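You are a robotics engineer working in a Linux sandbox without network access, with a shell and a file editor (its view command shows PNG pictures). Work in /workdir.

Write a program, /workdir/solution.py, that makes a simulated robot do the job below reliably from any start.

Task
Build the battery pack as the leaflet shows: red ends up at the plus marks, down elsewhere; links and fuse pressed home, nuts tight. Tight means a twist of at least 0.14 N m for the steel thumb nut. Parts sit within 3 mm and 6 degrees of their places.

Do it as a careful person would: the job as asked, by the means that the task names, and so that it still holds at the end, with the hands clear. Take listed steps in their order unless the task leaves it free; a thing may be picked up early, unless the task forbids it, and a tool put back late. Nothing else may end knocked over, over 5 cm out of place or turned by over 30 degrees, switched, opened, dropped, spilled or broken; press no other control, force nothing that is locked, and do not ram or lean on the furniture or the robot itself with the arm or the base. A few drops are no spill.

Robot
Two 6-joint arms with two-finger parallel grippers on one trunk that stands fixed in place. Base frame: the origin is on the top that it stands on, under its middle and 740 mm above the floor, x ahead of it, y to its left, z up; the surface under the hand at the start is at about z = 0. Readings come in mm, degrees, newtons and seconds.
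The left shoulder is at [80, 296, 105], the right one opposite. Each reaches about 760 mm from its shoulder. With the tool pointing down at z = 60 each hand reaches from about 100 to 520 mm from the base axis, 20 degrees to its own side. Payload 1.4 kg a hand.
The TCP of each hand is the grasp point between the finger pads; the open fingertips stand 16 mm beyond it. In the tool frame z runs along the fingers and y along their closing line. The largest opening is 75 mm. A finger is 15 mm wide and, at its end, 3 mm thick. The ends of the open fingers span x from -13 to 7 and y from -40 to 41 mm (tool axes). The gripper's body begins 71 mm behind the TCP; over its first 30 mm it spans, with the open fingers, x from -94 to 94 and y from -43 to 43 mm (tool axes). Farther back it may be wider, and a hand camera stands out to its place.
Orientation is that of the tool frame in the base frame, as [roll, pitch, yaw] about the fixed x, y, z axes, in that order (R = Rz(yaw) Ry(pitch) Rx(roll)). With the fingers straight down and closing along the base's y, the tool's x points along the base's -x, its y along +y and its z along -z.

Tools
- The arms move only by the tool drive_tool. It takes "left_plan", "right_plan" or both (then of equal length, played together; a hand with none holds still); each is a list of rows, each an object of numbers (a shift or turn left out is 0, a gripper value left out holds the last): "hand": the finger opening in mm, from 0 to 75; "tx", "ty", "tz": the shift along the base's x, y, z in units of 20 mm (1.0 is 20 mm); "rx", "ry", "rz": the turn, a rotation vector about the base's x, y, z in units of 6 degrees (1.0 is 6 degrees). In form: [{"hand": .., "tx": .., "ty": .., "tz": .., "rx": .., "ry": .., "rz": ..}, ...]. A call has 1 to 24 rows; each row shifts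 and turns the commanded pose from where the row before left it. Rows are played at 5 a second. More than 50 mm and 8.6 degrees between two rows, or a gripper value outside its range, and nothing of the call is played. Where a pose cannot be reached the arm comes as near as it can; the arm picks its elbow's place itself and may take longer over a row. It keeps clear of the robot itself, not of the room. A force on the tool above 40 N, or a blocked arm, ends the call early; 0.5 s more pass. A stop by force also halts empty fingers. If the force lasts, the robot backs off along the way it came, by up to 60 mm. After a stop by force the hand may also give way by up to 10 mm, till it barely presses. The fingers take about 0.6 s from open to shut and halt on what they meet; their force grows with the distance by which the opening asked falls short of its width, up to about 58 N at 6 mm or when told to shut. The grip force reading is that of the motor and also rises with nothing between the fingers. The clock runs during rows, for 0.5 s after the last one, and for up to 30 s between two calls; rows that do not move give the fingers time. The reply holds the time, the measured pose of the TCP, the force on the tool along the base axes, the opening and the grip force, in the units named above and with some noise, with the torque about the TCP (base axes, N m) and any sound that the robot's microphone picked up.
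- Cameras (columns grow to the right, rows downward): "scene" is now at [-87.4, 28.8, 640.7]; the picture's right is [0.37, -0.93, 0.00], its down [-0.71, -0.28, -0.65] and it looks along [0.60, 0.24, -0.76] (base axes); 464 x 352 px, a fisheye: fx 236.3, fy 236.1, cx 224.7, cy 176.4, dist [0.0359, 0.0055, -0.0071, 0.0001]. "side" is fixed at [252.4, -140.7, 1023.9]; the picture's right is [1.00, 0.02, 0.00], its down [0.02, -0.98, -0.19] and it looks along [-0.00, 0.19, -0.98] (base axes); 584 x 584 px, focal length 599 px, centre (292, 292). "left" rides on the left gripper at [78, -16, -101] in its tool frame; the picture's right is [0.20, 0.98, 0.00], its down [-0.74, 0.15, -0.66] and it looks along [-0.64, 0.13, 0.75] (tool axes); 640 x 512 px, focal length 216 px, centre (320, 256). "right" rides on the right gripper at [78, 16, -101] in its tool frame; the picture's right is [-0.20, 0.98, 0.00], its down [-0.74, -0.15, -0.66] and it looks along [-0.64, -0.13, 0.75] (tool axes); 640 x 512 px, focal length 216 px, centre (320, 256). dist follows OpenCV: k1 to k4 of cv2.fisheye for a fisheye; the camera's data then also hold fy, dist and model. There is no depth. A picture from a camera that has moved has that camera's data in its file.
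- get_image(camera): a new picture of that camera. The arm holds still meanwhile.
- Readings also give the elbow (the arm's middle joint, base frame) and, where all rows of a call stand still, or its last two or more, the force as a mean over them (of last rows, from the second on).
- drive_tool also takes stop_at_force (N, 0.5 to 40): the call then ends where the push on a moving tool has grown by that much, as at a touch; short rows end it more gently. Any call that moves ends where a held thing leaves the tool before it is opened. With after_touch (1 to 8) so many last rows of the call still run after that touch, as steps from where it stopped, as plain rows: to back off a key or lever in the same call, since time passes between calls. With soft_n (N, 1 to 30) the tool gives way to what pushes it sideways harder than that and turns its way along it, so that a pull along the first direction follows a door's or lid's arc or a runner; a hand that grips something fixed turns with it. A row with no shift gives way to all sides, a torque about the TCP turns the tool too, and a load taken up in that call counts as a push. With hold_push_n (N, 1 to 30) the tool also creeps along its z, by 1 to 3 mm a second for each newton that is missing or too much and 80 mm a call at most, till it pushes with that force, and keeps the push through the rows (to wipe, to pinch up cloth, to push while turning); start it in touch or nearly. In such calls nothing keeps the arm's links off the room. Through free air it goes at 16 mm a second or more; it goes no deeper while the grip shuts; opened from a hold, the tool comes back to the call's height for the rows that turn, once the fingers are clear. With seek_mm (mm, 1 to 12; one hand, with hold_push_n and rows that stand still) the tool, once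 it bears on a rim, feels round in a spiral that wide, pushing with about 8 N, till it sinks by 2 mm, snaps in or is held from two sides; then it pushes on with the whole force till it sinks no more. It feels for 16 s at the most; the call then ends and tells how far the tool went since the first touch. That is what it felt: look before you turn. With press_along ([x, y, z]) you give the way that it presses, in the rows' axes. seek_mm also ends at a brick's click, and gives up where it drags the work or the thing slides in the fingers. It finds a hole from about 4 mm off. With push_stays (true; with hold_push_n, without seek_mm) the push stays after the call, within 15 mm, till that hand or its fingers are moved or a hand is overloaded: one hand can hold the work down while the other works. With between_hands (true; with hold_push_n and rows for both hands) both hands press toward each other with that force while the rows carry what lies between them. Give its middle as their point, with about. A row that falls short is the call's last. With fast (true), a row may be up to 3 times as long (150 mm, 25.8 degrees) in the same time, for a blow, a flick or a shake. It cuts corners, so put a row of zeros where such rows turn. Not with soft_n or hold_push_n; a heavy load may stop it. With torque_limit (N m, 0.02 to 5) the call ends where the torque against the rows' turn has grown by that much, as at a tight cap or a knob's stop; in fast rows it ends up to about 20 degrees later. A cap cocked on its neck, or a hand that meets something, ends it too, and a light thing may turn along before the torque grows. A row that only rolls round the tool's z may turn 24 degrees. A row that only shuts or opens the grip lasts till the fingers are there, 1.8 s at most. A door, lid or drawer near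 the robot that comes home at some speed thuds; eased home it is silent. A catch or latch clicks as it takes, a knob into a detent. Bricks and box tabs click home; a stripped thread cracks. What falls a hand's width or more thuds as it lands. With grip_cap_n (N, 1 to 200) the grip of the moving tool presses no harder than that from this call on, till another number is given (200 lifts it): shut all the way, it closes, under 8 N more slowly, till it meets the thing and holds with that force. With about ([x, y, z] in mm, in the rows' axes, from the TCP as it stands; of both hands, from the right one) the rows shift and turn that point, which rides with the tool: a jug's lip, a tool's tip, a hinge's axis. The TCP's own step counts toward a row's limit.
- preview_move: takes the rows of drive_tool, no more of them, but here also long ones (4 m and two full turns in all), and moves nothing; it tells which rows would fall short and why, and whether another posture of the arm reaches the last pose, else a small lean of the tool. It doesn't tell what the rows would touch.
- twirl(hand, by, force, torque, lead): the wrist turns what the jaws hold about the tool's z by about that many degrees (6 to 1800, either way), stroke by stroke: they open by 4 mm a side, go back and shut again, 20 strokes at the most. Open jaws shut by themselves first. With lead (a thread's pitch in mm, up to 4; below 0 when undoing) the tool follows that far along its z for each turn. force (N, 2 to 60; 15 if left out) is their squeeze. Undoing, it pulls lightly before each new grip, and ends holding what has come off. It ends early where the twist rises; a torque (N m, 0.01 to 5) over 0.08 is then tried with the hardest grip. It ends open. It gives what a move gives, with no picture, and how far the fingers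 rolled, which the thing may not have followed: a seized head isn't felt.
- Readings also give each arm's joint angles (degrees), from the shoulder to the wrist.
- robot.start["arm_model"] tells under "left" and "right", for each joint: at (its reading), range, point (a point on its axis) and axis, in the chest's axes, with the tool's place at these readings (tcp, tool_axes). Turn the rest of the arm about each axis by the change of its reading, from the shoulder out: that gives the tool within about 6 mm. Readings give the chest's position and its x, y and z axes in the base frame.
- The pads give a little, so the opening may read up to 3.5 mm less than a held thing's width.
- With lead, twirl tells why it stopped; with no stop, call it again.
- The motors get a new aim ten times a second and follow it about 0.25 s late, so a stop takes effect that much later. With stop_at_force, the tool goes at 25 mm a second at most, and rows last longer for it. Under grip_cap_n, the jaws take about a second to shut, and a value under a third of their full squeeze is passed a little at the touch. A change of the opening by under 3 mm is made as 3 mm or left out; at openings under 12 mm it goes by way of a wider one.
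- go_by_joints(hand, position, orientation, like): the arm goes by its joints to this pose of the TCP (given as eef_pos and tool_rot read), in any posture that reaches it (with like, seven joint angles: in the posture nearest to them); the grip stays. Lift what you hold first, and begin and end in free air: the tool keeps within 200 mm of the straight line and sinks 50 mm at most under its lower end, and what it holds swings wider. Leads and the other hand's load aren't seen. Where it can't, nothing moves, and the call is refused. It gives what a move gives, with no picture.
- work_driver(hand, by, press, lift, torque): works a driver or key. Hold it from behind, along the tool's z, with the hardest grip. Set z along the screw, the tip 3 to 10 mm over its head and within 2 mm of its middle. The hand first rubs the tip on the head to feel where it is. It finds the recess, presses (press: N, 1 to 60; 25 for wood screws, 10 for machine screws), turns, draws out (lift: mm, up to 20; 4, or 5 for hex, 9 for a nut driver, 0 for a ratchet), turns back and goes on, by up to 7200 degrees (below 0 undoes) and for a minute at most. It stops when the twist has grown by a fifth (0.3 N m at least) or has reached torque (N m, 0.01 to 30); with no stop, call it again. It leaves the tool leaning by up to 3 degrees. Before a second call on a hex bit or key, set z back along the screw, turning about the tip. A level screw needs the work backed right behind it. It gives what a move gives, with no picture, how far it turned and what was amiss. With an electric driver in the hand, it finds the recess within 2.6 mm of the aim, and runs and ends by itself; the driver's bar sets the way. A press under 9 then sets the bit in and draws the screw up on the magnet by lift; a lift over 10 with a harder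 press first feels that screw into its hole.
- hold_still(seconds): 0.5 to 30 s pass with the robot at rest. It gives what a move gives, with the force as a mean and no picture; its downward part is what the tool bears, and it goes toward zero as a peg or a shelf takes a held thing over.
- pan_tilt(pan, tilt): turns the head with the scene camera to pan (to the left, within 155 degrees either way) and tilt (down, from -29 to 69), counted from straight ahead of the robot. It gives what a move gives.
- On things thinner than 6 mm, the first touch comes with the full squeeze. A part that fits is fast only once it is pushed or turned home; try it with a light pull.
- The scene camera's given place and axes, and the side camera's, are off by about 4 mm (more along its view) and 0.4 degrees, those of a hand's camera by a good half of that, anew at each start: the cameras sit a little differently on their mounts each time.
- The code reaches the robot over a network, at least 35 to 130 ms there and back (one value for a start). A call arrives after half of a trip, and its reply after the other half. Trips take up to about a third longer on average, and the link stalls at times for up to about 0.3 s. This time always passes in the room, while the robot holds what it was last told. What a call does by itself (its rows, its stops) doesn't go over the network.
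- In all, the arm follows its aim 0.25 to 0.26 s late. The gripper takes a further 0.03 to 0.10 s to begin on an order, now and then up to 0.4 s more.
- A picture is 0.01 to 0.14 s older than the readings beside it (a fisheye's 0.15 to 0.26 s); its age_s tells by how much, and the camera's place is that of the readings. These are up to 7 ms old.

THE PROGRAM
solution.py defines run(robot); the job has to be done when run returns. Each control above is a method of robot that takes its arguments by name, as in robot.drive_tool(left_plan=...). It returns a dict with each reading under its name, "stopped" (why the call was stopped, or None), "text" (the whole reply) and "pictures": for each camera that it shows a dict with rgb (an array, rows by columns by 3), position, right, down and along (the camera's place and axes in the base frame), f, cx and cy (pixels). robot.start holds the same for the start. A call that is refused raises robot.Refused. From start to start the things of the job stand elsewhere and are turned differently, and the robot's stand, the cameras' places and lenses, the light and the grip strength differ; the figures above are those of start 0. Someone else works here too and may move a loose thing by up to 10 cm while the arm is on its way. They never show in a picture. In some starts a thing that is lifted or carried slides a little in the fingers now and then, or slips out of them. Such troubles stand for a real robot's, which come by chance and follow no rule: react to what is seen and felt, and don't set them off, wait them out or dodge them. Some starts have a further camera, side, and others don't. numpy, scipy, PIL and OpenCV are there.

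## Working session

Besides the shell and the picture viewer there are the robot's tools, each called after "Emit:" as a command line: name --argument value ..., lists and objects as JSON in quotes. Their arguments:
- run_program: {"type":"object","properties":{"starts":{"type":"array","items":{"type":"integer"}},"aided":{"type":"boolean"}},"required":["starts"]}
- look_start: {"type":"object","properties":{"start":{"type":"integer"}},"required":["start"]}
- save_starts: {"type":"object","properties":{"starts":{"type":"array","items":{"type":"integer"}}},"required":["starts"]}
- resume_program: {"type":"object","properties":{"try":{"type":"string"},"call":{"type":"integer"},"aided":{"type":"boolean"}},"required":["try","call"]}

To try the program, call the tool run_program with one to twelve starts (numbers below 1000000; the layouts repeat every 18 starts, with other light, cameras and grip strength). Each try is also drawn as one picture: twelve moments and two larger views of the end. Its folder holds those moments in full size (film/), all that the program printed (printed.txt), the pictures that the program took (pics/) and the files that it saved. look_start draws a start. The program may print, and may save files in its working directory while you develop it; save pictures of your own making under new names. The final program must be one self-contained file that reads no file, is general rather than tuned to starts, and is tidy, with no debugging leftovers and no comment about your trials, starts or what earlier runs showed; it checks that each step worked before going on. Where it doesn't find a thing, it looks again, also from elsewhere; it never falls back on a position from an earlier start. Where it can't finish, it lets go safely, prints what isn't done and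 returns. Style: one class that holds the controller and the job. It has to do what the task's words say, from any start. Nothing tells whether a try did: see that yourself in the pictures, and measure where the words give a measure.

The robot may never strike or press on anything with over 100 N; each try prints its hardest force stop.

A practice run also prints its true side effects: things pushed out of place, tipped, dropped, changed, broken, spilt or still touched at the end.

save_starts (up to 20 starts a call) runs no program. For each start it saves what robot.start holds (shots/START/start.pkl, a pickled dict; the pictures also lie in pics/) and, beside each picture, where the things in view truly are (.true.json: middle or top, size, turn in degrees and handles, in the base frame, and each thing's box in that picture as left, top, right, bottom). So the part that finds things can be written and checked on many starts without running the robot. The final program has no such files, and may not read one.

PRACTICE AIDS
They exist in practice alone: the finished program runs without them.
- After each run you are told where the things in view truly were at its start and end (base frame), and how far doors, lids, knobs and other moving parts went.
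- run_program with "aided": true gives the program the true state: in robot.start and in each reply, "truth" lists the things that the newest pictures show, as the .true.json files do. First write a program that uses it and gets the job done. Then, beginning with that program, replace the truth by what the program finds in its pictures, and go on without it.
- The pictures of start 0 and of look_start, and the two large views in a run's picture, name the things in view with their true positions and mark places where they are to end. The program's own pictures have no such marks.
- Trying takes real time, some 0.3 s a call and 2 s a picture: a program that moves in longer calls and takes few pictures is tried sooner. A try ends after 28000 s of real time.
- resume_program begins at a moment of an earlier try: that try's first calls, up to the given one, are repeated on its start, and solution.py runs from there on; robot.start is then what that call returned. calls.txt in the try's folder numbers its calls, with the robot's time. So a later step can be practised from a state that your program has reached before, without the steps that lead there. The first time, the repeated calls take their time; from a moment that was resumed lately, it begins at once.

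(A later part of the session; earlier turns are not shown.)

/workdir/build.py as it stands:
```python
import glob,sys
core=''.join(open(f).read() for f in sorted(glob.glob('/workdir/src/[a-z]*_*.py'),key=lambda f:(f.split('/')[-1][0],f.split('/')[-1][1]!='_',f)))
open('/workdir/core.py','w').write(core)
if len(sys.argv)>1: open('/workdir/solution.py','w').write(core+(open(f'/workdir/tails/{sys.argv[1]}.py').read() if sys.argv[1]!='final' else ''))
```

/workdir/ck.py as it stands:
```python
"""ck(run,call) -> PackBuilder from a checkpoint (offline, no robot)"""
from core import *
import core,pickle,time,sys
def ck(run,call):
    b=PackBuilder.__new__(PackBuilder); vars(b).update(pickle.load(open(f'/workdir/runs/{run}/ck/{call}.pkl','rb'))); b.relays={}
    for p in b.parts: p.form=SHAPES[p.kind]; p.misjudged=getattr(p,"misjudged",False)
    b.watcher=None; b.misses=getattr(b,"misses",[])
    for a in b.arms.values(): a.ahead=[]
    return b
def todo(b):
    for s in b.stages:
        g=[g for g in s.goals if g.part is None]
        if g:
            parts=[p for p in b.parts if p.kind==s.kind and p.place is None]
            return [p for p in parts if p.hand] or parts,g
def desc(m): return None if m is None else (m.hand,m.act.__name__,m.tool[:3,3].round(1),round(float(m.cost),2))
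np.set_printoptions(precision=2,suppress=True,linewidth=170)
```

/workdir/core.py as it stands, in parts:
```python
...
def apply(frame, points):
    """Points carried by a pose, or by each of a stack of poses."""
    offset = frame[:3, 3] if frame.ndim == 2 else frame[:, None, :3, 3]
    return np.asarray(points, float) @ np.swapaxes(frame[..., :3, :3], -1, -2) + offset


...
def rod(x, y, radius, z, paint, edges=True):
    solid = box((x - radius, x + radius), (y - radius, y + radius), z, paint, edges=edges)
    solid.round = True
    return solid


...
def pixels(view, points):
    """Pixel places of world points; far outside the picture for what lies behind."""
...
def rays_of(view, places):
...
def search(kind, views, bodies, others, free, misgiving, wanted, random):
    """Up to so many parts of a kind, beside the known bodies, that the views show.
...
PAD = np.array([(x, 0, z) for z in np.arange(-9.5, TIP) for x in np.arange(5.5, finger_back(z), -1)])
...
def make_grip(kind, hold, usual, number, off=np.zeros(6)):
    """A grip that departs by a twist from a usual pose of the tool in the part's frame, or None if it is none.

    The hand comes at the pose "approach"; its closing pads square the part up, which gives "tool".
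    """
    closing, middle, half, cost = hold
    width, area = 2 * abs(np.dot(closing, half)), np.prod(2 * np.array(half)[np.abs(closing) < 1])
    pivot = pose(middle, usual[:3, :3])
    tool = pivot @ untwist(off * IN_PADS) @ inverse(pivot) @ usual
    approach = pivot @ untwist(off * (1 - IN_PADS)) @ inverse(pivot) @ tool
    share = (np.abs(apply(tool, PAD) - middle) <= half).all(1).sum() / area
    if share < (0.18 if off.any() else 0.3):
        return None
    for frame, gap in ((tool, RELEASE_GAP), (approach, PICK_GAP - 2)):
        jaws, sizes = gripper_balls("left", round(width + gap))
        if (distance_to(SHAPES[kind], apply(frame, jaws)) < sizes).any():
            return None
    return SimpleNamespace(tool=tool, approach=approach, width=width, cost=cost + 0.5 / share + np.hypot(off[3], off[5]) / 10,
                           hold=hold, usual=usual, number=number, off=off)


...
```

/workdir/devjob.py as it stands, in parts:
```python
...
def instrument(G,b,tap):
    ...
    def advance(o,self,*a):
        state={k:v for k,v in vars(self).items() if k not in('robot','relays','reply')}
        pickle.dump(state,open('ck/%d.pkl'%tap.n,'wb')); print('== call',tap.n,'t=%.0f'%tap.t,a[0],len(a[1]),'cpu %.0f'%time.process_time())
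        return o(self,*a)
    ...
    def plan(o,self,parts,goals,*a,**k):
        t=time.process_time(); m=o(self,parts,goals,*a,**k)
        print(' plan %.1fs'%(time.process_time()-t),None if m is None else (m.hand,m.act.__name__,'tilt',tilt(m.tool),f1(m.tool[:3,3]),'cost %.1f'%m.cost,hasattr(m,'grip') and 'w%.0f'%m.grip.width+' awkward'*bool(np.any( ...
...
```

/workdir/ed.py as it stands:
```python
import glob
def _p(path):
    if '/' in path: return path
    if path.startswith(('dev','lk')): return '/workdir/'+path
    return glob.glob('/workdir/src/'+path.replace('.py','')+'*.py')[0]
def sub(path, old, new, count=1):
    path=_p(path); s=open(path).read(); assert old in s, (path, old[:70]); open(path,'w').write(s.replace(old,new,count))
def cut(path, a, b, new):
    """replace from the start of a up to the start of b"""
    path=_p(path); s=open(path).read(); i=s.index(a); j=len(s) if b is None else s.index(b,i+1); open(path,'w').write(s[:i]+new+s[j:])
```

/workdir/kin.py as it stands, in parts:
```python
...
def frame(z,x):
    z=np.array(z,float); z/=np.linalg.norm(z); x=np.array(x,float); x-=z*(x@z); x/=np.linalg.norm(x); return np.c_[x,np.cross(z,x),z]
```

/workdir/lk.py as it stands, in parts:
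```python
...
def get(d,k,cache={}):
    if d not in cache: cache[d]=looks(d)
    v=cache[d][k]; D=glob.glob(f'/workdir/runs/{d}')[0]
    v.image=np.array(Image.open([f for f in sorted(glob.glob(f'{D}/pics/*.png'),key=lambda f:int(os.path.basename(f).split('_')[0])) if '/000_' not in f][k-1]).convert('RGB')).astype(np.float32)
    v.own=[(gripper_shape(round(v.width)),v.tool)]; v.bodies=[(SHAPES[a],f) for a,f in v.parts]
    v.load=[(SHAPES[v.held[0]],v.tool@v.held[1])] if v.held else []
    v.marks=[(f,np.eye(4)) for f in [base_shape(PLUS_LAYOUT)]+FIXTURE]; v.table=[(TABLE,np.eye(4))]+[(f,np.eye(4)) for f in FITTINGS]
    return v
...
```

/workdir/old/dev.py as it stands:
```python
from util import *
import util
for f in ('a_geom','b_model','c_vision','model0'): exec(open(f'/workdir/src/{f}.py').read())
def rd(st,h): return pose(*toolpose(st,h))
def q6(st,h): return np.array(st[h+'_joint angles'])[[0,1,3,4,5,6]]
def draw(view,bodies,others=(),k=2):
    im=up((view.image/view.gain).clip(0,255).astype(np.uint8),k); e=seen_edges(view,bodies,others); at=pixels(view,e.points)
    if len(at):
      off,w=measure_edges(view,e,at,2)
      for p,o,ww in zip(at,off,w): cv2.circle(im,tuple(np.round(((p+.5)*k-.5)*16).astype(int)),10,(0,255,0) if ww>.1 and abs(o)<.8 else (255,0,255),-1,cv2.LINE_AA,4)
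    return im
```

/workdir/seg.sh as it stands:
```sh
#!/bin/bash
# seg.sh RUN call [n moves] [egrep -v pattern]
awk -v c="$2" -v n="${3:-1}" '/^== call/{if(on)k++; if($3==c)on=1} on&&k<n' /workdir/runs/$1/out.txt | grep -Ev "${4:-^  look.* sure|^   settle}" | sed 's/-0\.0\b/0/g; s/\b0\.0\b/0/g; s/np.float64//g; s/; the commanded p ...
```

```bash
cd /workdir && cat lk2.py | head -40; C=110 Z=2 COLS=3 O=1 python lk2.py 030_start74:252:-228,-105,6 030_start74:255:-225,-108,6 030_start74:258:-225,-108,6 030_start74:259:-222,-113,6 030_start74:261:-222,-113,6 030_start74:266:-222,-113,6; sed -n 1,121p src/b2_things.py
```

```text
"""python lk2.py run:pic:x,y,z ... crop about a world point, raw (no overlay unless O=1) -> v/tmp.png"""
from lk import *
ims=[]
for a in sys.argv[1:]:
    r,k,*p=a.split(':'); v=get(r,int(k)); C=int(os.environ.get('C',30)); Z=int(os.environ.get('Z',6))
    pt=np.array([float(x) for x in p[0].split(',')]) if p else apply(v.tool,(0,0,14))
    x,y=(int(np.clip(c-C,0,m-2*C)) for c,m in zip(pixels(v,pt),(640,512)))
    im=draw(v,None,Z) if os.environ.get('O') else up(show(v,.8),Z)
    im=np.ascontiguousarray(im[y*Z:(y+2*C)*Z,x*Z:(x+2*C)*Z]); cv2.putText(im,r[-2:]+':'+k,(3,14),0,.5,(255,255,0),1); ims.append(im)
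save('tmp',mosaic(ims,min(len(ims),int(os.environ.get('COLS',4)))))


# ---------------------------------------------------------------- the workplace and the parts

SEATS = [(x, y) for x in (18, -18) for y in (42, 14, -14, -42)]
ROWS, STUDS = (42, 14, -14, -42), (72, -72)
PLATE_TOP, BASE_TOP, SEAT_FLOOR, SHOULDER, STUD_TOP = 10.0, 27.0, 17.2, 74.0, 104.5
MARK_X, FUSE_Y = 34.5, -38.0
PLUS_LAYOUT = [(x > 0) == (y in (14, -42)) for x, y in SEATS]


def base_shape(plus):
    """The pack's base in its fixture, with a red or white mark beside each seat."""
    return shape(
        [box(42, 85, (PLATE_TOP, BASE_TOP), "black", 5)] + [spot(x, y, 9.4, BASE_TOP, "pit") for x, y in SEATS]
        + [spot(np.sign(x) * MARK_X, y, 5.4, BASE_TOP, "red" if red else "mark") for (x, y), red in zip(SEATS, plus)]
        + [box(sorted((s * 43.2, s * 50.6)), 50.6, (PLATE_TOP, 20), "rail", 1) for s in (-1, 1)]
        + [box(24.8, sorted((s * 86.1, s * 93.6)), (PLATE_TOP, 20), "rail", 1) for s in (-1, 1)], 3)


FIXTURE = [
    shape([box((-129.6, 109.4), 269.5, (6.9, 9.9), "plate", 6), box((-129, 109), 269, (0, 7), "shade", edges=False)], 5),
    shape([box((-102.1, 82.1), (162.8, 247.2), (PLATE_TOP, 22), "black", 4)], 4),
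    shape([box((-93, -71), (y - 7, y + 7), (PLATE_TOP, 18), "black", 1) for y in (-130, -168, -206, -244)]
          + [box((-2, 10), (-245, -219), (PLATE_TOP, 18), "black", 1)], 2.5)]
FITTINGS = [
    shape([solid for y in STUDS for solid in (rod(0, y, 5.2, (BASE_TOP, SHOULDER), "steel", False),
                                              rod(0, y, 2.5, (SHOULDER, STUD_TOP), "steel", False))]),
    shape([rod(x, y, 2, (PLATE_TOP, 16), "steel", False) for x in (24, -20) for y in (-136, -176)]),
    shape([box(x, (y - 2.8, y + 2.8), (PLATE_TOP, 17.9), "black", edges=False)
           for x in ((63.5, 96.5), (-116, -68)) for y in (-49.2, 49.2)])]
TABLE = shape([box((-400, 400), (-900, 595), (-30, 0), "mat", edges=False)])
ROOM = [shape([box((52, 420), (268, 600), (335, 520), "paper", edges=False)]),
        shape([box((390, 420), 900, (0, 900), "paper", edges=False)]),
        shape([box((-90, 60), (-565, -372), (0, 35), "yellow", edges=False)]),
        shape([box((-330, 400), (-900, -610), (0, 70), "green", edges=False)])]
LEAFLET = shape([box((0, 6), 215, (0, 320), "paper", edges=False)])
STAND = shape([rod(0, 0, 52, (0, 30), "hand", False), rod(0, 0, 34, (30, 700), "hand", False)]
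              + [box((24, 96), (y - 105, y + 105), (0, 22), "hand", edges=False) for y in (-300, 300)]
              + [rod(60, y, 42, (22, 70), "hand", False) for y in (-300, 300)]
              + [rod(66, y, 58, (70, 145), "hand", False) for y in (-300, 300)])

SHAPES = {
    "cell": shape([rod(0, 0, 9, (0, 56), "cell"), rod(0, 0, 9, (56, 63.5), "red"),
                   rod(0, 0, 4, (63.5, 65), "steel", False), spot(0, 0, 7.4, -0.02, "steel")], 2),
    "holder": shape([box(29.9, 82, (0.2, 8), "white", 3)] + [spot(x, y, 9.5, 8, "shade") for x, y in SEATS]
                    + [spot(0, y, 2.9, 8, "shade") for y in STUDS]
                    + [patch(5.2, (y - 3.2, y + 3.2), 8, "shade") for y in ROWS], 2.5),
    "link": shape([box(23.6, 6.2, (0.3, 9.7), "orange", 0.5), box(4.8, 2.9, (-7.9, 0.4), "orange")], 1.5),
    "spacer": shape([rod(0, 0, 5.5, (0, 14), "black")], 1.2),
    "board": shape([box(20, 82, (0, 1.6), "green", 1), box(4, (FUSE_Y - 10, FUSE_Y + 10), (1.6, 9.6), "black"),
                    box((-1.5, 13.7), (41.6, 50.6), (1.6, 10.3), "yellow"),
                    box(12.6, 14.6, (1.6, 13.6), "fins", edges=False)], 2),
    "nut": shape([rod(0, 0, 9.4, (5, 14), "steel"), rod(0, 0, 6, (0, 5), "steel"), spot(0, 0, 2.3, 14, "black")], 1.2),
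    "fuse": shape([box(9.2, 2.7, (0, 11.1), "fuse"), box(2.3, 2.15, (-7.2, 0), "fuse"),
                   box(8.2, 0.5, (-7, 0), "steel", edges=False)], 1)}
# How a kind goes into its place: from what height it comes straight down, at what height above its place it
# meets the rim, how far below that it is surely inside, the pushes that seat it, and how far the tool may lean.
FITS = {kind: SimpleNamespace(rise=rise, entry=entry, bite=bite, pushes=pushes, lean=lean)
        for kind, rise, entry, bite, pushes, lean in (
    ("cell", 72, 9.8, 1.8, (12, 20, 28), 36), ("holder", 40, 30.5, 1.8, (10, 18, 26), 36),
    ("link", 28, 7.5, 1.8, (21, 30, 30), 26), ("spacer", 32, 22.5, 1.8, (5, 12), 46), ("board", 24, 8.5, 1.8, (6, 12), 36),
    ("nut", 16, 6.9, 1.1, (5,), 16), ("fuse", 24, 7.2, 1.8, (21, 30, 30), 26))}
PITCH, SNUG, TIGHT = 0.8, 0.15, 0.25
NEEDED = {"cell": 8, "holder": 1, "link": 4, "spacer": 2, "board": 1, "nut": 2, "fuse": 1}


# ---------------------------------------------------------------- the gripper

TIP, FINGER_FRONT, OPEN = 16.0, 7.0, 74.0


def finger_back(z):
    return np.interp(z, [-58, -50, -36, -18, -5, 8, 13, 16], [-94, -75, -52, -34, -22.5, -10.8, -7, -3])


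def finger_thickness(z):
    return np.interp(z, [-55, -30, -12, 16], [22, 15, 7.6, 2.8])


@functools.lru_cache(maxsize=None)
def gripper_shape(width):
    """The gripper as a camera sees it, a little oversize."""
    solids = [box((-94, 8), 45, (-100, -64), "hand", edges=False), rod(-44, 0, 31, (-200, -100), "hand", False)]
    levels = [-64, -52, -40, -29, -19, -10, -3, 3, 8, 12, 16.5]
    for low, high in zip(levels, levels[1:]):
        for side in (-1, 1):
            span = sorted((side * (width / 2 + 0.2), side * (width / 2 + finger_thickness(low) + 0.5)))
            solids.append(box((finger_back(low), FINGER_FRONT + 0.5), span, (low, high), "hand", edges=False))
    return shape(solids)


@functools.lru_cache(maxsize=None)
def gripper_balls(hand, width):
    """Balls that fill the gripper and its camera: centres in the tool frame, and radii."""
    balls, z = [], TIP - 1.6
    while z > -62:
        radius = finger_thickness(z) / 2
        back, front = finger_back(z) + 1.2 * radius, FINGER_FRONT - radius
        for x in np.linspace(back, front, int((front - back) / (1.7 * radius)) + 2):
            balls += [(x, side * (width / 2 + radius), z, radius + 0.04 * (TIP - 2 - z)) for side in (-1, 1)]
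        z -= 1.6 * radius
    balls += [(x, y, -82, 23) for x in (-78, -54, -31, -8) for y in (-29, 0, 29)]
    balls += [(-44, 0, z, 36) for z in (-115, -145, -175)] + [(x, (x + 44) / 8 * MIRROR[hand], -120, 13) for x in (0, 20, 40, 60)]
    balls += [(-90, y, -57, 6.5) for y in np.linspace(-1, 1, 9) * max(42, width / 2 + 16)] + [(86, y * MIRROR[hand], -112, 20) for y in (5, 27)]
    balls = np.array(balls)
    return balls[:, :3], balls[:, 3]


ARM_RADII = np.array([42.0] * 6 + [50] + [40] * 5 + [44, 40, 38, 42, 38, 40, 38])


def arm_balls(centres, lines):
    """Centres of balls along the links of an arm; see ARM_RADII. The forearm and the wrist are cranked."""
    shoulder, elbow, knuckle, wrist = (centres[..., k, None, :] for k in (1, 2, 3, 4))
    shares, hinge = np.arange(6)[:, None] / 6, lines[..., 2, None, :]
    crank, outward = np.cross(unit(knuckle - elbow), hinge), np.cross(unit(wrist - knuckle), hinge)
    forearm = elbow + shares * (knuckle - elbow) + np.array([0, 44, 38, 28, 18, 9])[:, None] * crank
    return np.concatenate([shoulder + shares * (elbow - shoulder), forearm, knuckle, (knuckle + wrist) / 2, wrist,
                           wrist + 56 * outward, wrist + 76 * outward, (knuckle + wrist) / 2 + 48 * outward,
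                           knuckle + 22 * outward], -2)
```

View /workdir/v/tmp.png

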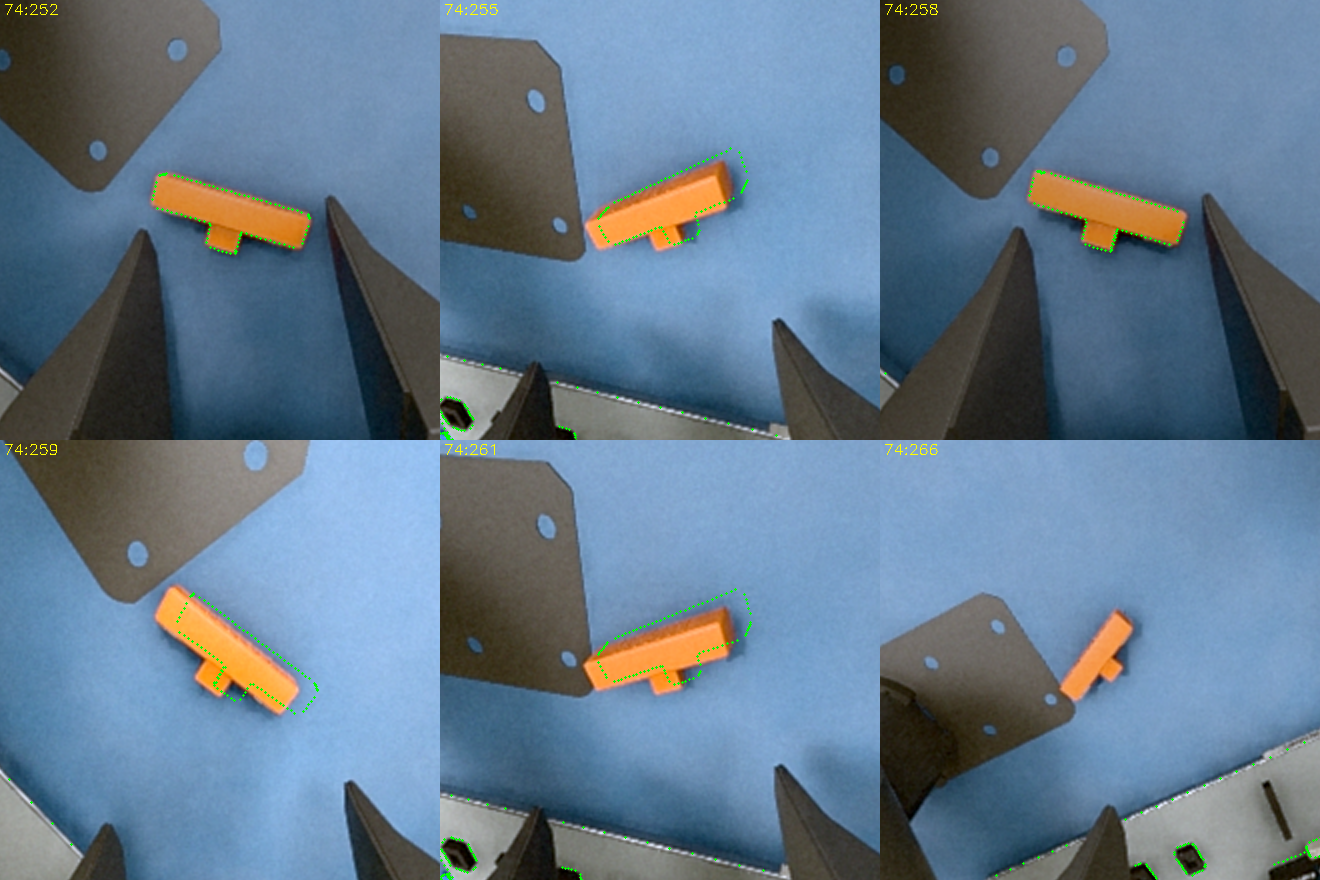

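```bash
cd /workdir && cat lk.py | head -40; cat > /tmp/a.py <<'E'
import sys; sys.path.insert(0,'/workdir')
from lk import *
def px(k,pt,u,v_):
    v=get('030_start74',k); C=110
    x,y=(int(np.clip(c-C,0,m-2*C)) for c,m in zip(pixels(v,np.array(pt,float)),(640,512)))
    return v.frame[:3,3], rays_of(v,np.array([[x+u/2,y+v_/2]]))[0]
L=[px(252,(-228,-105,6),97,150),px(255,(-225,-108,6),560-440,225),px(259,(-222,-113,6),137,552-440),px(261,(-222,-113,6),569-440,659-440),px(266,(-222,-113,6),1052-880,700-440)]
A=sum(np.eye(3)-np.outer(d,d) for o,d in L); b=sum((np.eye(3)-np.outer(d,d))@o for o,d in L)
p=np.linalg.solve(A,b); print(p,[np.linalg.norm(np.cross(p-o,d)).round(1) for o,d in L])
E
python /tmp/a.py; C=250 Z=1 COLS=2 python lk2.py 030_start74:266:-222,-200,6 030_start74:286:-222,-260,6
```

```text
"""python lk.py run_dir pic pic ... : crops of looks with model overlay -> v/tmp.png"""
from dev import *
import sys
def looks(d):
    out={}
    f=open(glob.glob(f'/workdir/runs/{d}')[0]+'/looks.pkl','rb')
    while True:
        try: v=pickle.load(f)
        except EOFError: return out
        out[v.pic]=v
def get(d,k,cache={}):
    if d not in cache: cache[d]=looks(d)
    v=cache[d][k]; D=glob.glob(f'/workdir/runs/{d}')[0]
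    v.image=np.array(Image.open([f for f in sorted(glob.glob(f'{D}/pics/*.png'),key=lambda f:int(os.path.basename(f).split('_')[0])) if '/000_' not in f][k-1]).convert('RGB')).astype(np.float32)
    v.own=[(gripper_shape(round(v.width)),v.tool)]; v.bodies=[(SHAPES[a],f) for a,f in v.parts]
    v.load=[(SHAPES[v.held[0]],v.tool@v.held[1])] if v.held else []
    v.marks=[(f,np.eye(4)) for f in [base_shape(PLUS_LAYOUT)]+FIXTURE]; v.table=[(TABLE,np.eye(4))]+[(f,np.eye(4)) for f in FITTINGS]
    return v
def draw(v,crop=None,k=2):
    im=up(show(v,.8),k); e=seen_edges(v,v.marks+v.bodies+v.load,v.table)
    for p in pixels(v,e.points): cv2.circle(im,(int((p[0]+.5)*k),int((p[1]+.5)*k)),1,(0,255,0),-1)
    if crop:
        c=pixels(v,apply(v.tool,(0,0,18))); x,y=(int(np.clip(a-crop,0,m-2*crop)*k) for a,m in zip(c,(640,512))); im=im[y:y+2*crop*k,x:x+2*crop*k]
    im=np.ascontiguousarray(im); cv2.putText(im,str(v.pic),(3,14),0,.5,(255,255,0),1); return im
if __name__=='__main__':
    crop=int(os.environ.get('C',100)); k=int(os.environ.get('Z',2))
    ims=[draw(get(sys.argv[1],int(a)),crop,k) for a in sys.argv[2:]]
    save('tmp',mosaic(ims,min(len(ims),int(os.environ.get('COLS',3)))))
[-214.6 -150.1   -0.2] [np.float64(0.4), np.float64(0.0), np.float64(0.9), np.float64(0.1), np.float64(1.1)]
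```

View /workdir/v/tmp.png

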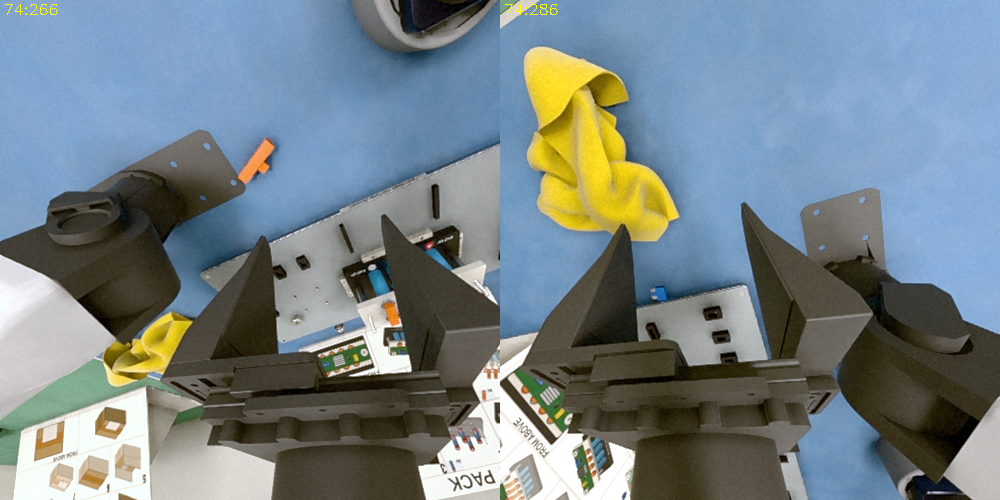

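```bash
cd /workdir && cat > /tmp/x.py <<'E'
import sys; sys.path.insert(0,'/workdir')
from ed import *
sub('b2_things','(y - 105, y + 105), (0, 22), "hand"','(y - 105, y + 105), (-1, 0.2), "hand"')
sub('b2_things','rod(60, y, 42, (22, 70)','rod(60, y, 44, (0, 70)')
sub('d_grips','''    share = (np.abs(apply(tool, PAD) - middle) <= half).all(1).sum() / area
''','''    pads = [apply(frame, PAD + (0, side * width / 2, 0)) for frame, side in ((tool, 0), (approach, -1), (approach, 1))]
    share = (np.abs(np.subtract(pads, middle)) <= half)[..., np.abs(closing) < 1].all(2).sum(1).min() / area
''')
sub('devjob.py',"len(a[1]),'cpu %.0f'%time.process_time())","len(a[1]),'cpu %.0f'%time.process_time(),'MB',__import__('resource').getrusage(0).ru_maxrss//1000)")
E
python /tmp/x.py; python build.py mix; cat > /tmp/a.py <<'E'
import sys; sys.path.insert(0,'/workdir')
from ck import *
for c in (820,844):
    b=ck('030_start74',c)
    t=time.time(); m=b.plan(*todo(b)); print(desc(m),m.grip.width,m.grip.off,time.time()-t)
E
python /tmp/a.py;  W=190 ./seg.sh 030_start99 845 2 XXX; W=190 ./seg.sh 030_start99 897 1
```

```text
('right', 'pick', array([-238.4,  -85. ,   20.3]), 11.32) 10 [ -3.76  -2.    -3.18 -12.16  -0.95  -6.37] 5.38698410987854
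('right', 'pick', array([-237. ,  -92.1,   18.8]), 11.56) 10 [ -1.89  -0.05  -0.25 -11.72   5.   -18.32] 3.7003254890441895
== call 845 t=1134 spacer 1 cpu 163
plan 0.3s ('right', 'pick', 'tilt', 45, '[85.0 -183.8 29.1]', 'cost 3.2', 'w11')
look 285 r sure 0.68/252 [0.5 -0.2 -0.1 0 0 0.2] tcp [83.2 -186.7 59.8]
sight spacer OK e0.77/54 o0.84 moved [-0.3 -0.9 0] 0.0deg ERR [-0.2 -0.9 0]
settle 1 [-1.5 -2.0 -1.2] -> [0.3 0 -0.8] 0.2deg
settle 2 [0.3 0 17.2] -> [0.2 -0.1 -0.5] 0.2deg
look 286 r sure 0.55/171 [-0.1 0.2 0.1 0 -0.2 0] tcp [84.8 -184.6 42.6]
sight spacer OK e0.80/54 o0.87 moved [0 -0.5 0] 0.0deg ERR [-0.2 -1.4 0]
settle 5 [0.1 0.6 13.5] -> [0.5 -0.2 -0.1] 0.2deg
look 287 r sure 0.50/134 [-0.7 0.7 0.6 0 -0.1 0.1] tcp [85.1 -184.3 29.1]
sight spacer OK e0.82/50 o0.86 moved [0 0.4 0] 0.0deg ERR [-0.3 -1.0 0]
settle 6 [0.5 0.5 0] -> [-0.7 -0.8 -0.1] 0.4deg
drive 864 {} 0 1.0s went [0.6 1.3 0.2] F [2.3 0.3 0.5] w10.8 g55
look 288 r sure 0.60/138 [0.6 -0.9 -0.2 0.1 -0.1 0.1] tcp [85.0 -185.2 28.9]
load e0.95/21 o0.91 slip [-0.3 0 -0.2 0 -0.2 0] w10.8 at [90.0 -176.7 10.2] z [-0.2 -0.3] yaw 59.7 ERR [-1.0 -1.7 0.2]
look 289 r sure 0.68/243 [0 0.3 -0.1 -0.1 0 0.1] tcp [86.2 -186.1 59.7]
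load e0.98/24 o0.87 slip [-0.1 0 0 0 0 0] w10.8 at [91.1 -177.6 41.0] z [-0.1 -0.3] yaw 59.7 ERR [-0.9 -2.6 0]
== call 867 t=1152 spacer 1 cpu 164
plan 0.2s ('right', 'fit_in', 'tilt', 45, '[-4.9 63.5 100.8]', 'cost 1.4', False)
look 290 r sure 0.95/140 [-0.6 0.9 0.1 0 -0.1 -0.1] tcp [-5.6 63.4 134.8]
load e0.99/24 o0.88 slip [0 0 0 0 0 0] w10.8 at [-0.7 71.9 116.0] z [-0.2 -0.1] yaw 60.5 ERR [-0.7 -1.1 0]
settle 3 [-0.7 -0.1 9.0] -> [-0.3 0 -0.8] 0.3deg
look 291 r sure 0.93/150 [0.3 0.1 0.3 0 0 0.1] tcp [-5.3 63.5 124.5]
load e0.90/23 o0.89 slip [0 0 0 0 0 0] w10.8 at [-0.5 72.0 105.7] z [0.1 0.2] yaw 60.1 ERR [-0.5 -1.0 0.7]
look 292 r sure 0.92/147 [-0.4 -1.2 0 0.1 -0.2 0.2] tcp [-2.1 67.1 124.0]
load e0.96/24 o0.86 slip [0 0 0 0 0 0] w10.8 at [3.0 76.0 105.5] z [-0.9 -1.2] yaw 60.0 ERR [-1.1 -1.1 0.5]
[876 drive_tool] the right tool went since the first touch: [-0.3, -1.6, -1.3]
drive 876 {'hold_push_n': 5, 'seek_mm': 2.5} None 19.4s went [3.5 -1.6 -26.2] F [-0.5 2.2 4.7] w10.8 g55
look 293 r sure 0.90/159 [-2.2 1.5 -0.4 -0.2 -0.5 0.1] tcp [0.7 67.1 99.7]
load e0.84/5 o0.40 BAD slip [0 0 0 0 0 0] w10.8 at [6.7 77.7 82.3] z [-3.5 -6.4] yaw 59.6 ERR [-0.7 -1.1 0.3]
drive 878 {'hold_push_n': 5} None 2.9s went [-0.4 0 -0.3] F [1.3 2.2 7.3] w10.8 g55
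look 294 r sure 0.89/160 [-0.1 -0.4 -0.1 0.1 -0.1 0.1] tcp [0.6 67.1 99.6]
load e0.86/5 o0.43 BAD slip [0 0 0 0 0 0] w10.8 at [6.6 77.6 82.2] z [-3.7 -6.4] yaw 59.8 ERR [-0.8 -1.2 0.2]
drive 880 {} 17.0 1.6s went [-0.9 -2.5 -2.8] F [-0.3 0.5 5.3] w16.8 g0
LAG 29 held back
look 295 r sure 0.90/187 [0 1.0 -0.5 -0.1 0.1 0] tcp [-11.7 49.0 107.0]
standing 1  spacer e0.11/24 o0.15 BAD [0 0 0.3] 0.0deg ERR [-6.0 -5.0 0]
== call 897 t=1207 board 1 cpu 169
plan 0.1s ('left', 'fit_in', 'tilt', 20, '[0 2.3 116.4]', 'cost 0.7', False)
load e0.88/142 o0.81 slip [0 0 0 0 0 0] w24.8 at [0.8 0.8 121.5] z [0.1 0.2] yaw -0.7 ERR [0.8 -0.2 -0.7]
load e0.91/152 o0.80 slip [0 0 0 0 0 0] w24.8 at [-0.2 0.4 106.3] z [-0.1 0] yaw 0 ERR [0.8 0.4 0.1]
load e0.88/139 o0.81 slip [0 0 0 0 0 0] w24.8 at [0 0.1 99.9] z [-0.1 0] yaw 0 ERR [0.9 0.1 -0.3]
drive 909 {'hold_push_n': 6} None 2.6s went [-0.2 -0.6 -4.9] F [1.7 -2.0 10.7] w24.8 g55
load e0.89/144 o0.81 slip [0 0 0 0 0.1 0] w24.8 at [0.3 -0.2 95.9] z [-0.5 0.1] yaw 0 ERR [0.2 -0.2 -0.3]
drive 911 {} 31.2 1.4s went [0.2 0.2 -2.2] F [-3.2 2.2 2.0] w31.1 g0
standing 1 right board e0.87/162 o0.78 [0.3 0.1 0] 0.1deg ERR [0 0 -0.2]
```

```bash
cd /workdir && W=190 ./seg.sh 030_start98 1271 2 XXX | grep -v "^look 4[3-9]" | head -90
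```

```text
== call 1271 t=1674 nut 1 cpu 212
plan 0.1s ('left', 'pick', 'tilt', 10, '[-91.0 -88.6 30.7]', 'cost 3.7', 'w19')
look 381 l sure 0.80/339 [-0.6 0.1 0.5 -0.1 0 -0.1] tcp [-91.7 -88.8 63.4]
sight nut OK e0.35/83 o0.59 FAR moved [-4.7 -2.4 0] 0.0deg ERR [-1.0 0.3 -3.0]
settle 2 [4.0 2.1 0.7] -> [1.7 0 -0.6] 0.1deg
settle 2 [1.7 0 17.4] -> [-0.8 0.5 0] 0.5deg
look 382 l sure 0.80/265 [-0.1 -1.5 0 0 0 0.2] tcp [-97.5 -91.5 44.6]
sight nut OK e0.34/88 o0.56 moved [-0.3 -0.3 0] 0.0deg 
settle 6 [-1.5 -0.3 14.0] -> [0.7 -0.6 1.1] 0.2deg
look 383 l sure 0.78/249 [0 -0.1 0.5 0 0 0] tcp [-95.2 -91.9 31.3]
sight nut OK e0.40/89 o0.55 moved [0.1 0.1 0] 0.0deg 
settle 6 [0.7 -0.8 0.7] -> [0.9 -0.6 0.3] 0.3deg
drive 1295 {} 0 1.0s went [-0.1 0 -0.1] F [-0.1 -0.7 0.2] w19.5 g54
look 384 l sure 0.78/269 [0.2 0.1 0 0 0 0] tcp [-95.2 -91.6 30.8]
load e0.35/48 o0.52 FAR slip [0.8 0 3.1 0 0.1 0] w19.5 at [-95.3 -91.5 6.7] z [0 0] yaw -45.2 
look 385 l sure 0.80/361 [0 0.3 0.6 0 0 0] tcp [-94.7 -92.0 60.0]
load e0.20/56 o0.29 BAD slip [0 0 0 0 0 0] w19.5 at [-94.9 -91.8 35.9] z [0.1 -0.1] yaw -45.2 
== call 1298 t=1709 nut 1 cpu 214
plan 0.0s ('left', 'fit_in', 'tilt', 10, '[0.1 -72.1 121.7]', 'cost 0.6', False)
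look 386 l sure 0.91/344 [-0.5 -1.8 -0.2 0.1 -0.1 0.2] tcp [1.6 -73.2 142.5]
load e0.38/56 o0.52 FAR slip [-1.1 0 -0.7 0 -0.6 0] w19.5 at [2.4 -74.1 119.3] z [-0.8 0.8] yaw -45.3 ERR [-1.6 -1.0 -5.7]
look 387 r sure 0.79/310 [-1.6 -0.6 -0.3 0.1 -0.3 0.1] tcp [-64.4 -83.0 132.7]
look 388 l sure 0.90/209 [-0.4 -0.1 -0.4 0 0 -0.1] tcp [1.8 -73.5 142.6]
look 389 r sure 0.79/308 [0 0 0 0 0 0] tcp [-64.4 -82.9 132.8]
load2 e0.32/75 o0.45 slip [-0.1 0 0.2 0 0.1 0] w19.5 at [2.6 -74.4 119.1] z [-0.7 0.7] yaw -45.2 
settle 3 [2.4 -2.2 12.1] -> [-0.3 0.1 -0.7] 0.3deg
look 390 l sure 0.89/234 [0.3 0.1 0.2 0 0 0] tcp [-1.0 -71.0 129.6]
look 391 r sure 0.79/311 [-0.2 0.1 0.1 -0.1 0 0] tcp [-64.4 -83.0 132.7]
load2 e0.32/59 o0.44 slip [0 0 0 0 0 0] w19.5 at [-0.5 -71.7 106.1] z [0.3 0] yaw -44.9 
settle 3 [-0.4 0.3 -0.9] -> [0 -0.2 -0.5] 0.2deg
look 392 l sure 0.90/236 [0.2 0.6 0 0 0 -0.1] tcp [-0.4 -71.0 129.9]
look 393 r sure 0.79/310 [-0.2 0.1 0.1 -0.1 0 0] tcp [-64.4 -82.9 132.7]
load2 e0.33/59 o0.41 slip [0 0 0 0 0 0] w19.5 at [0.2 -71.7 106.5] z [0 0] yaw -44.6 
look 394 l sure 0.90/213 [-0.4 0.5 -0.5 0.1 -0.1 0] tcp [-1.3 -70.4 125.4]
look 395 r sure 0.79/312 [-0.2 0 0.1 -0.1 0 0] tcp [-64.4 -82.9 132.8]
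load2 e0.38/57 o0.37 slip [0 0 0 0 0 0] w19.5 at [-0.6 -71.1 102.0] z [-0.3 0.2] yaw -44.7 
roll ((-7.5), (-75.0)) {'torque_limit': 0.15} by -75 [-0.07, -0.01, 0.08] None
drive 1322 {} 28.0 1.0s went [0.8 0.6 -0.6] F [-2.4 2.4 -0.7] w27.6 g0
look 396 l sure 0.64/345 [0.6 -0.7 -0.1 0.1 0.4 0] tcp [5.2 -82.1 121.2]
settle 6 [5.8 -9.3 -1.3] -> [-0.4 1.2 -0.5] 0.1deg
drive 1331 {} 0 1.0s went [-1.0 -0.9 0.3] F [4.3 -1.9 1.2] w0.0 g42
tight False
drive 1332 {} 25.0 1.0s went [0.3 0.4 -0.5] F [2.1 -2.6 -0.1] w25.1 g0
look 397 l sure 0.84/343 [-1.1 1.5 -0.1 -0.5 -0.3 -0.1] tcp [-1.2 -70.9 131.5]
standing 1 WRONG nut e0.00/84 o0.05 BAD [0 0 0] 0.0deg 
Trying anew: the nut does not sit in its place.
look 398 l sure 0.88/316 [0.6 -0.9 0.3 -0.2 0.1 0] tcp [16.5 -43.8 150.9]
look 399 l sure 0.90/245 [-0.1 -0.9 0.2 0 0.1 0.1] tcp [27.1 -55.2 152.7]
look 400 l sure 0.91/88 [-0.6 0 1.0 -0.2 -0.1 -0.1] tcp [3.4 -45.5 155.8]
standing 3 WRONG nut e0.12/250 o0.23 BAD [0 -0.2 0.2] 0.2deg 
detect 3 views 1s 
look 401 l sure 0.89/424 [-0.1 0.4 0.8 -0.1 -0.2 0] tcp [-73.8 -12.6 121.8]
look 402 l sure 0.88/350 [1.5 1.1 0.2 -0.2 0 0.2] tcp [56.8 96.3 134.9]
look 403 l sure 0.87/426 [-0.4 0.1 -0.6 -0.2 0 -0.2] tcp [-45.8 -132.6 128.3]
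look 404 l sure 0.87/203 [-1.9 0.4 0 -0.1 -0.2 0.1] tcp [139.1 -38.0 111.4]
look 405 r sure 0.81/387 [-0.8 -0.5 -0.4 0 -0.2 0] tcp [81.4 -167.1 123.4]
look 406 r sure 0.87/489 [-0.7 -0.5 0.2 -0.2 -0.1 0.1] tcp [-132.6 -42.8 140.5]
look 407 r sure 0.79/502 [-0.8 0.9 -0.2 0 0.1 -0.1] tcp [19.7 -148.4 127.3]
look 408 r sure 0.79/413 [-0.2 0 0.6 -0.1 -0.1 0] tcp [-80.6 -123.0 131.1]
detect 11 views 10s 
look 409 l sure 0.85/358 [0.1 -0.3 0 -0.1 0.1 0.2] tcp [-133.3 233.1 117.0]
look 410 l sure 0.88/491 [-1.4 -0.2 0 -0.1 0 0.2] tcp [-90.1 333.5 111.8]
look 411 l sure 0.95/330 [0.2 -0.2 -0.3 0.1 0 0] tcp [2.2 281.3 118.7]
look 412 l sure 0.83/466 [0.2 -0.2 -0.4 -0.1 0 0] tcp [93.5 170.1 130.9]
look 413 l sure 0.79/388 [0.8 0 0.4 0.1 0 -0.1] tcp [133.0 231.9 154.0]
look 414 l sure 0.76/169 [0.3 -0.6 1.0 -0.1 0 0] tcp [150.1 169.4 128.6]
look 415 l sure 0.78/466 [0.1 0.2 0 0 -0.1 -0.1] tcp [-101.1 84.5 116.8]
look 416 l sure 0.86/335 [-0.3 -1.3 -0.3 0.2 0.2 0] tcp [-174.3 -0.4 131.8]
look 417 l sure 0.90/313 [-0.5 0.5 -0.5 -0.1 0 -0.2] tcp [-200.6 -187.7 110.2]
look 418 l sure 0.90/391 [0.1 -0.1 -0.1 -0.1 0 0] tcp [-68.6 -168.0 114.8]
look 419 l sure 0.79/298 [0.8 -1.1 0.6 -0.2 0 0] tcp [58.9 -84.0 147.4]
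look 420 l sure 0.87/298 [0.4 0 0 -0.1 0.1 0.1] tcp [102.6 121.4 125.5]
look 421 l UNSURE 0.96/11 [-0.3 0.2 0.1 -0.1 0 0] tcp [-194.4 336.7 121.6]
look 422 r sure 0.90/196 [-0.1 -0.7 0.1 0 -0.1 0.1] tcp [-75.3 -344.9 110.6]
look 423 r sure 0.74/384 [0.5 0.9 -0.1 -0.1 0.2 0.1] tcp [-30.6 -275.3 125.9]
look 424 r sure 0.82/492 [0.4 1.0 -0.1 0 0.1 0.1] tcp [10.2 -147.2 123.6]
look 425 r UNSURE 0.98/1 [0 -0.2 0.3 0.1 0 -0.1] tcp [157.9 -344.6 128.2]
look 426 r UNSURE 0.98/25 [-0.2 0 0 0 -0.1 0] tcp [169.1 -330.1 131.2]
look 427 r sure 0.89/268 [-1.2 0.4 0.2 0 -0.2 0.1] tcp [4.1 -241.1 115.3]
look 428 r sure 0.82/375 [-0.7 -0.5 0.6 0 0.1 -0.2] tcp [-139.1 -112.5 110.5]
detect 31 views 12s 
```

```bash
cd /workdir && C=45 Z=4 COLS=4 python lk2.py 030_start98:380:-93,-90,18 030_start98:383:-93,-90,18 030_start98:393:0,-72,112 030_start98:398:-14,-42,105 030_start99:292 030_start99:294 030_start99:295:0,72,95 030_start98:399:-14,-42,105; cat > /tmp/a.py <<'E'
import re,glob,collections,numpy as np
D=collections.defaultdict(list)
for f in glob.glob('/workdir/runs/02[5-9]*/out.txt')+glob.glob('/workdir/runs/03*/out.txt'):
    act=None
    for l in open(f):
        if l.startswith(' plan'): act=(re.search(r"', '(\w+)'",l) or [0,0])[1]; n=0
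        m=re.match(r'   sight (\w+) OK e([\d.]+)/(\d+) o([\d.]+)',l)
        if m and act in('put_down','pick'):
            D[m[1],act].append(((float(m[2])+float(m[4]))/2,f.split('/')[-2]))
for k,v in sorted(D.items()):
    v.sort(); print(k,len(v),np.percentile([a for a,b in v],[2,5,10,50]).round(2),[(round(a,2),b[:3]+b[9:]) for a,b in v[:7]])
E
python /tmp/a.py; sed -n 879,884p runs/030_start99/calls.txt; grep -n "881\|882" runs/030_start99/out.txt | head -5
```

```text
('board', 'pick') 123 [0.58 0.63 0.69 0.8 ] [(0.55, '03093'), (0.55, '02775'), (0.57, '03093'), (0.58, '02557'), (0.6, '02775'), (0.61, '02557'), (0.62, '02775')]
('board', 'put_down') 7 [0.72 0.72 0.72 0.79] [(0.71, '02557'), (0.72, '03093'), (0.73, '02775'), (0.79, '030107'), (0.8, '03090'), (0.85, '02554'), (0.86, '02772')]
('cell', 'pick') 923 [0.55 0.64 0.68 0.82] [(0.43, '02560'), (0.43, '03096'), (0.44, '02560'), (0.45, '02562'), (0.45, '02767'), (0.45, '02767'), (0.46, '02777')]
('cell', 'put_down') 13 [0.53 0.56 0.63 0.85] [(0.5, '02767'), (0.6, '02554'), (0.72, '030101'), (0.72, '02562'), (0.76, '03098'), (0.84, '02565'), (0.85, '02775')]
('fuse', 'pick') 182 [0.28 0.3  0.41 0.78] [(0.24, '02562'), (0.26, '030102'), (0.26, '03090'), (0.28, '02681'), (0.28, '03093'), (0.28, '02566'), (0.28, '030102')]
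('fuse', 'put_down') 13 [0.7  0.74 0.8  0.88] [(0.67, '02681'), (0.79, '02770'), (0.82, '02755'), (0.83, '02557'), (0.85, '03093'), (0.87, '02561'), (0.89, '02556')]
('holder', 'pick') 123 [0.64 0.73 0.8  0.86] [(0.57, '02559'), (0.62, '02559'), (0.64, '03090'), (0.66, '03090'), (0.67, '02566'), (0.67, '02559'), (0.73, '02566')]
('link', 'pick') 582 [0.6  0.7  0.74 0.9 ] [(0.27, '03093'), (0.36, '02557'), (0.41, '02554'), (0.53, '02556'), (0.53, '02563'), (0.54, '02554'), (0.54, '02563')]
('link', 'put_down') 38 [0.72 0.81 0.83 0.89] [(0.64, '02554'), (0.76, '02561'), (0.82, '02566'), (0.83, '02564'), (0.83, '03074'), (0.84, '02560'), (0.84, '030102')]
('nut', 'pick') 296 [0.45 0.5  0.57 0.78] [(0.26, '03098'), (0.33, '03098'), (0.38, '03098'), (0.4, '02768'), (0.45, '02768'), (0.45, '02559'), (0.45, '02559')]
('nut', 'put_down') 31 [0.47 0.57 0.66 0.8 ] [(0.38, '03098'), (0.53, '030101'), (0.61, '03098'), (0.67, '030102'), (0.71, '03098'), (0.72, '02770'), (0.74, '02560')]
('spacer', 'pick') 275 [0.42 0.46 0.65 0.84] [(0.24, '02771'), (0.3, '02771'), (0.32, '02556'), (0.35, '02771'), (0.38, '02771'), (0.41, '02771'), (0.43, '02556')]
('spacer', 'put_down') 3 [0.65 0.66 0.67 0.76] [(0.65, '03098'), (0.76, '02680'), (0.79, '02562')]
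879 1182.3 s get_image
880 1183.8 s drive_tool
881 1185.2 s drive_tool
882 1186.0 s drive_tool
883 1186.1 s get_image
884 1192.4 s drive_tool
```

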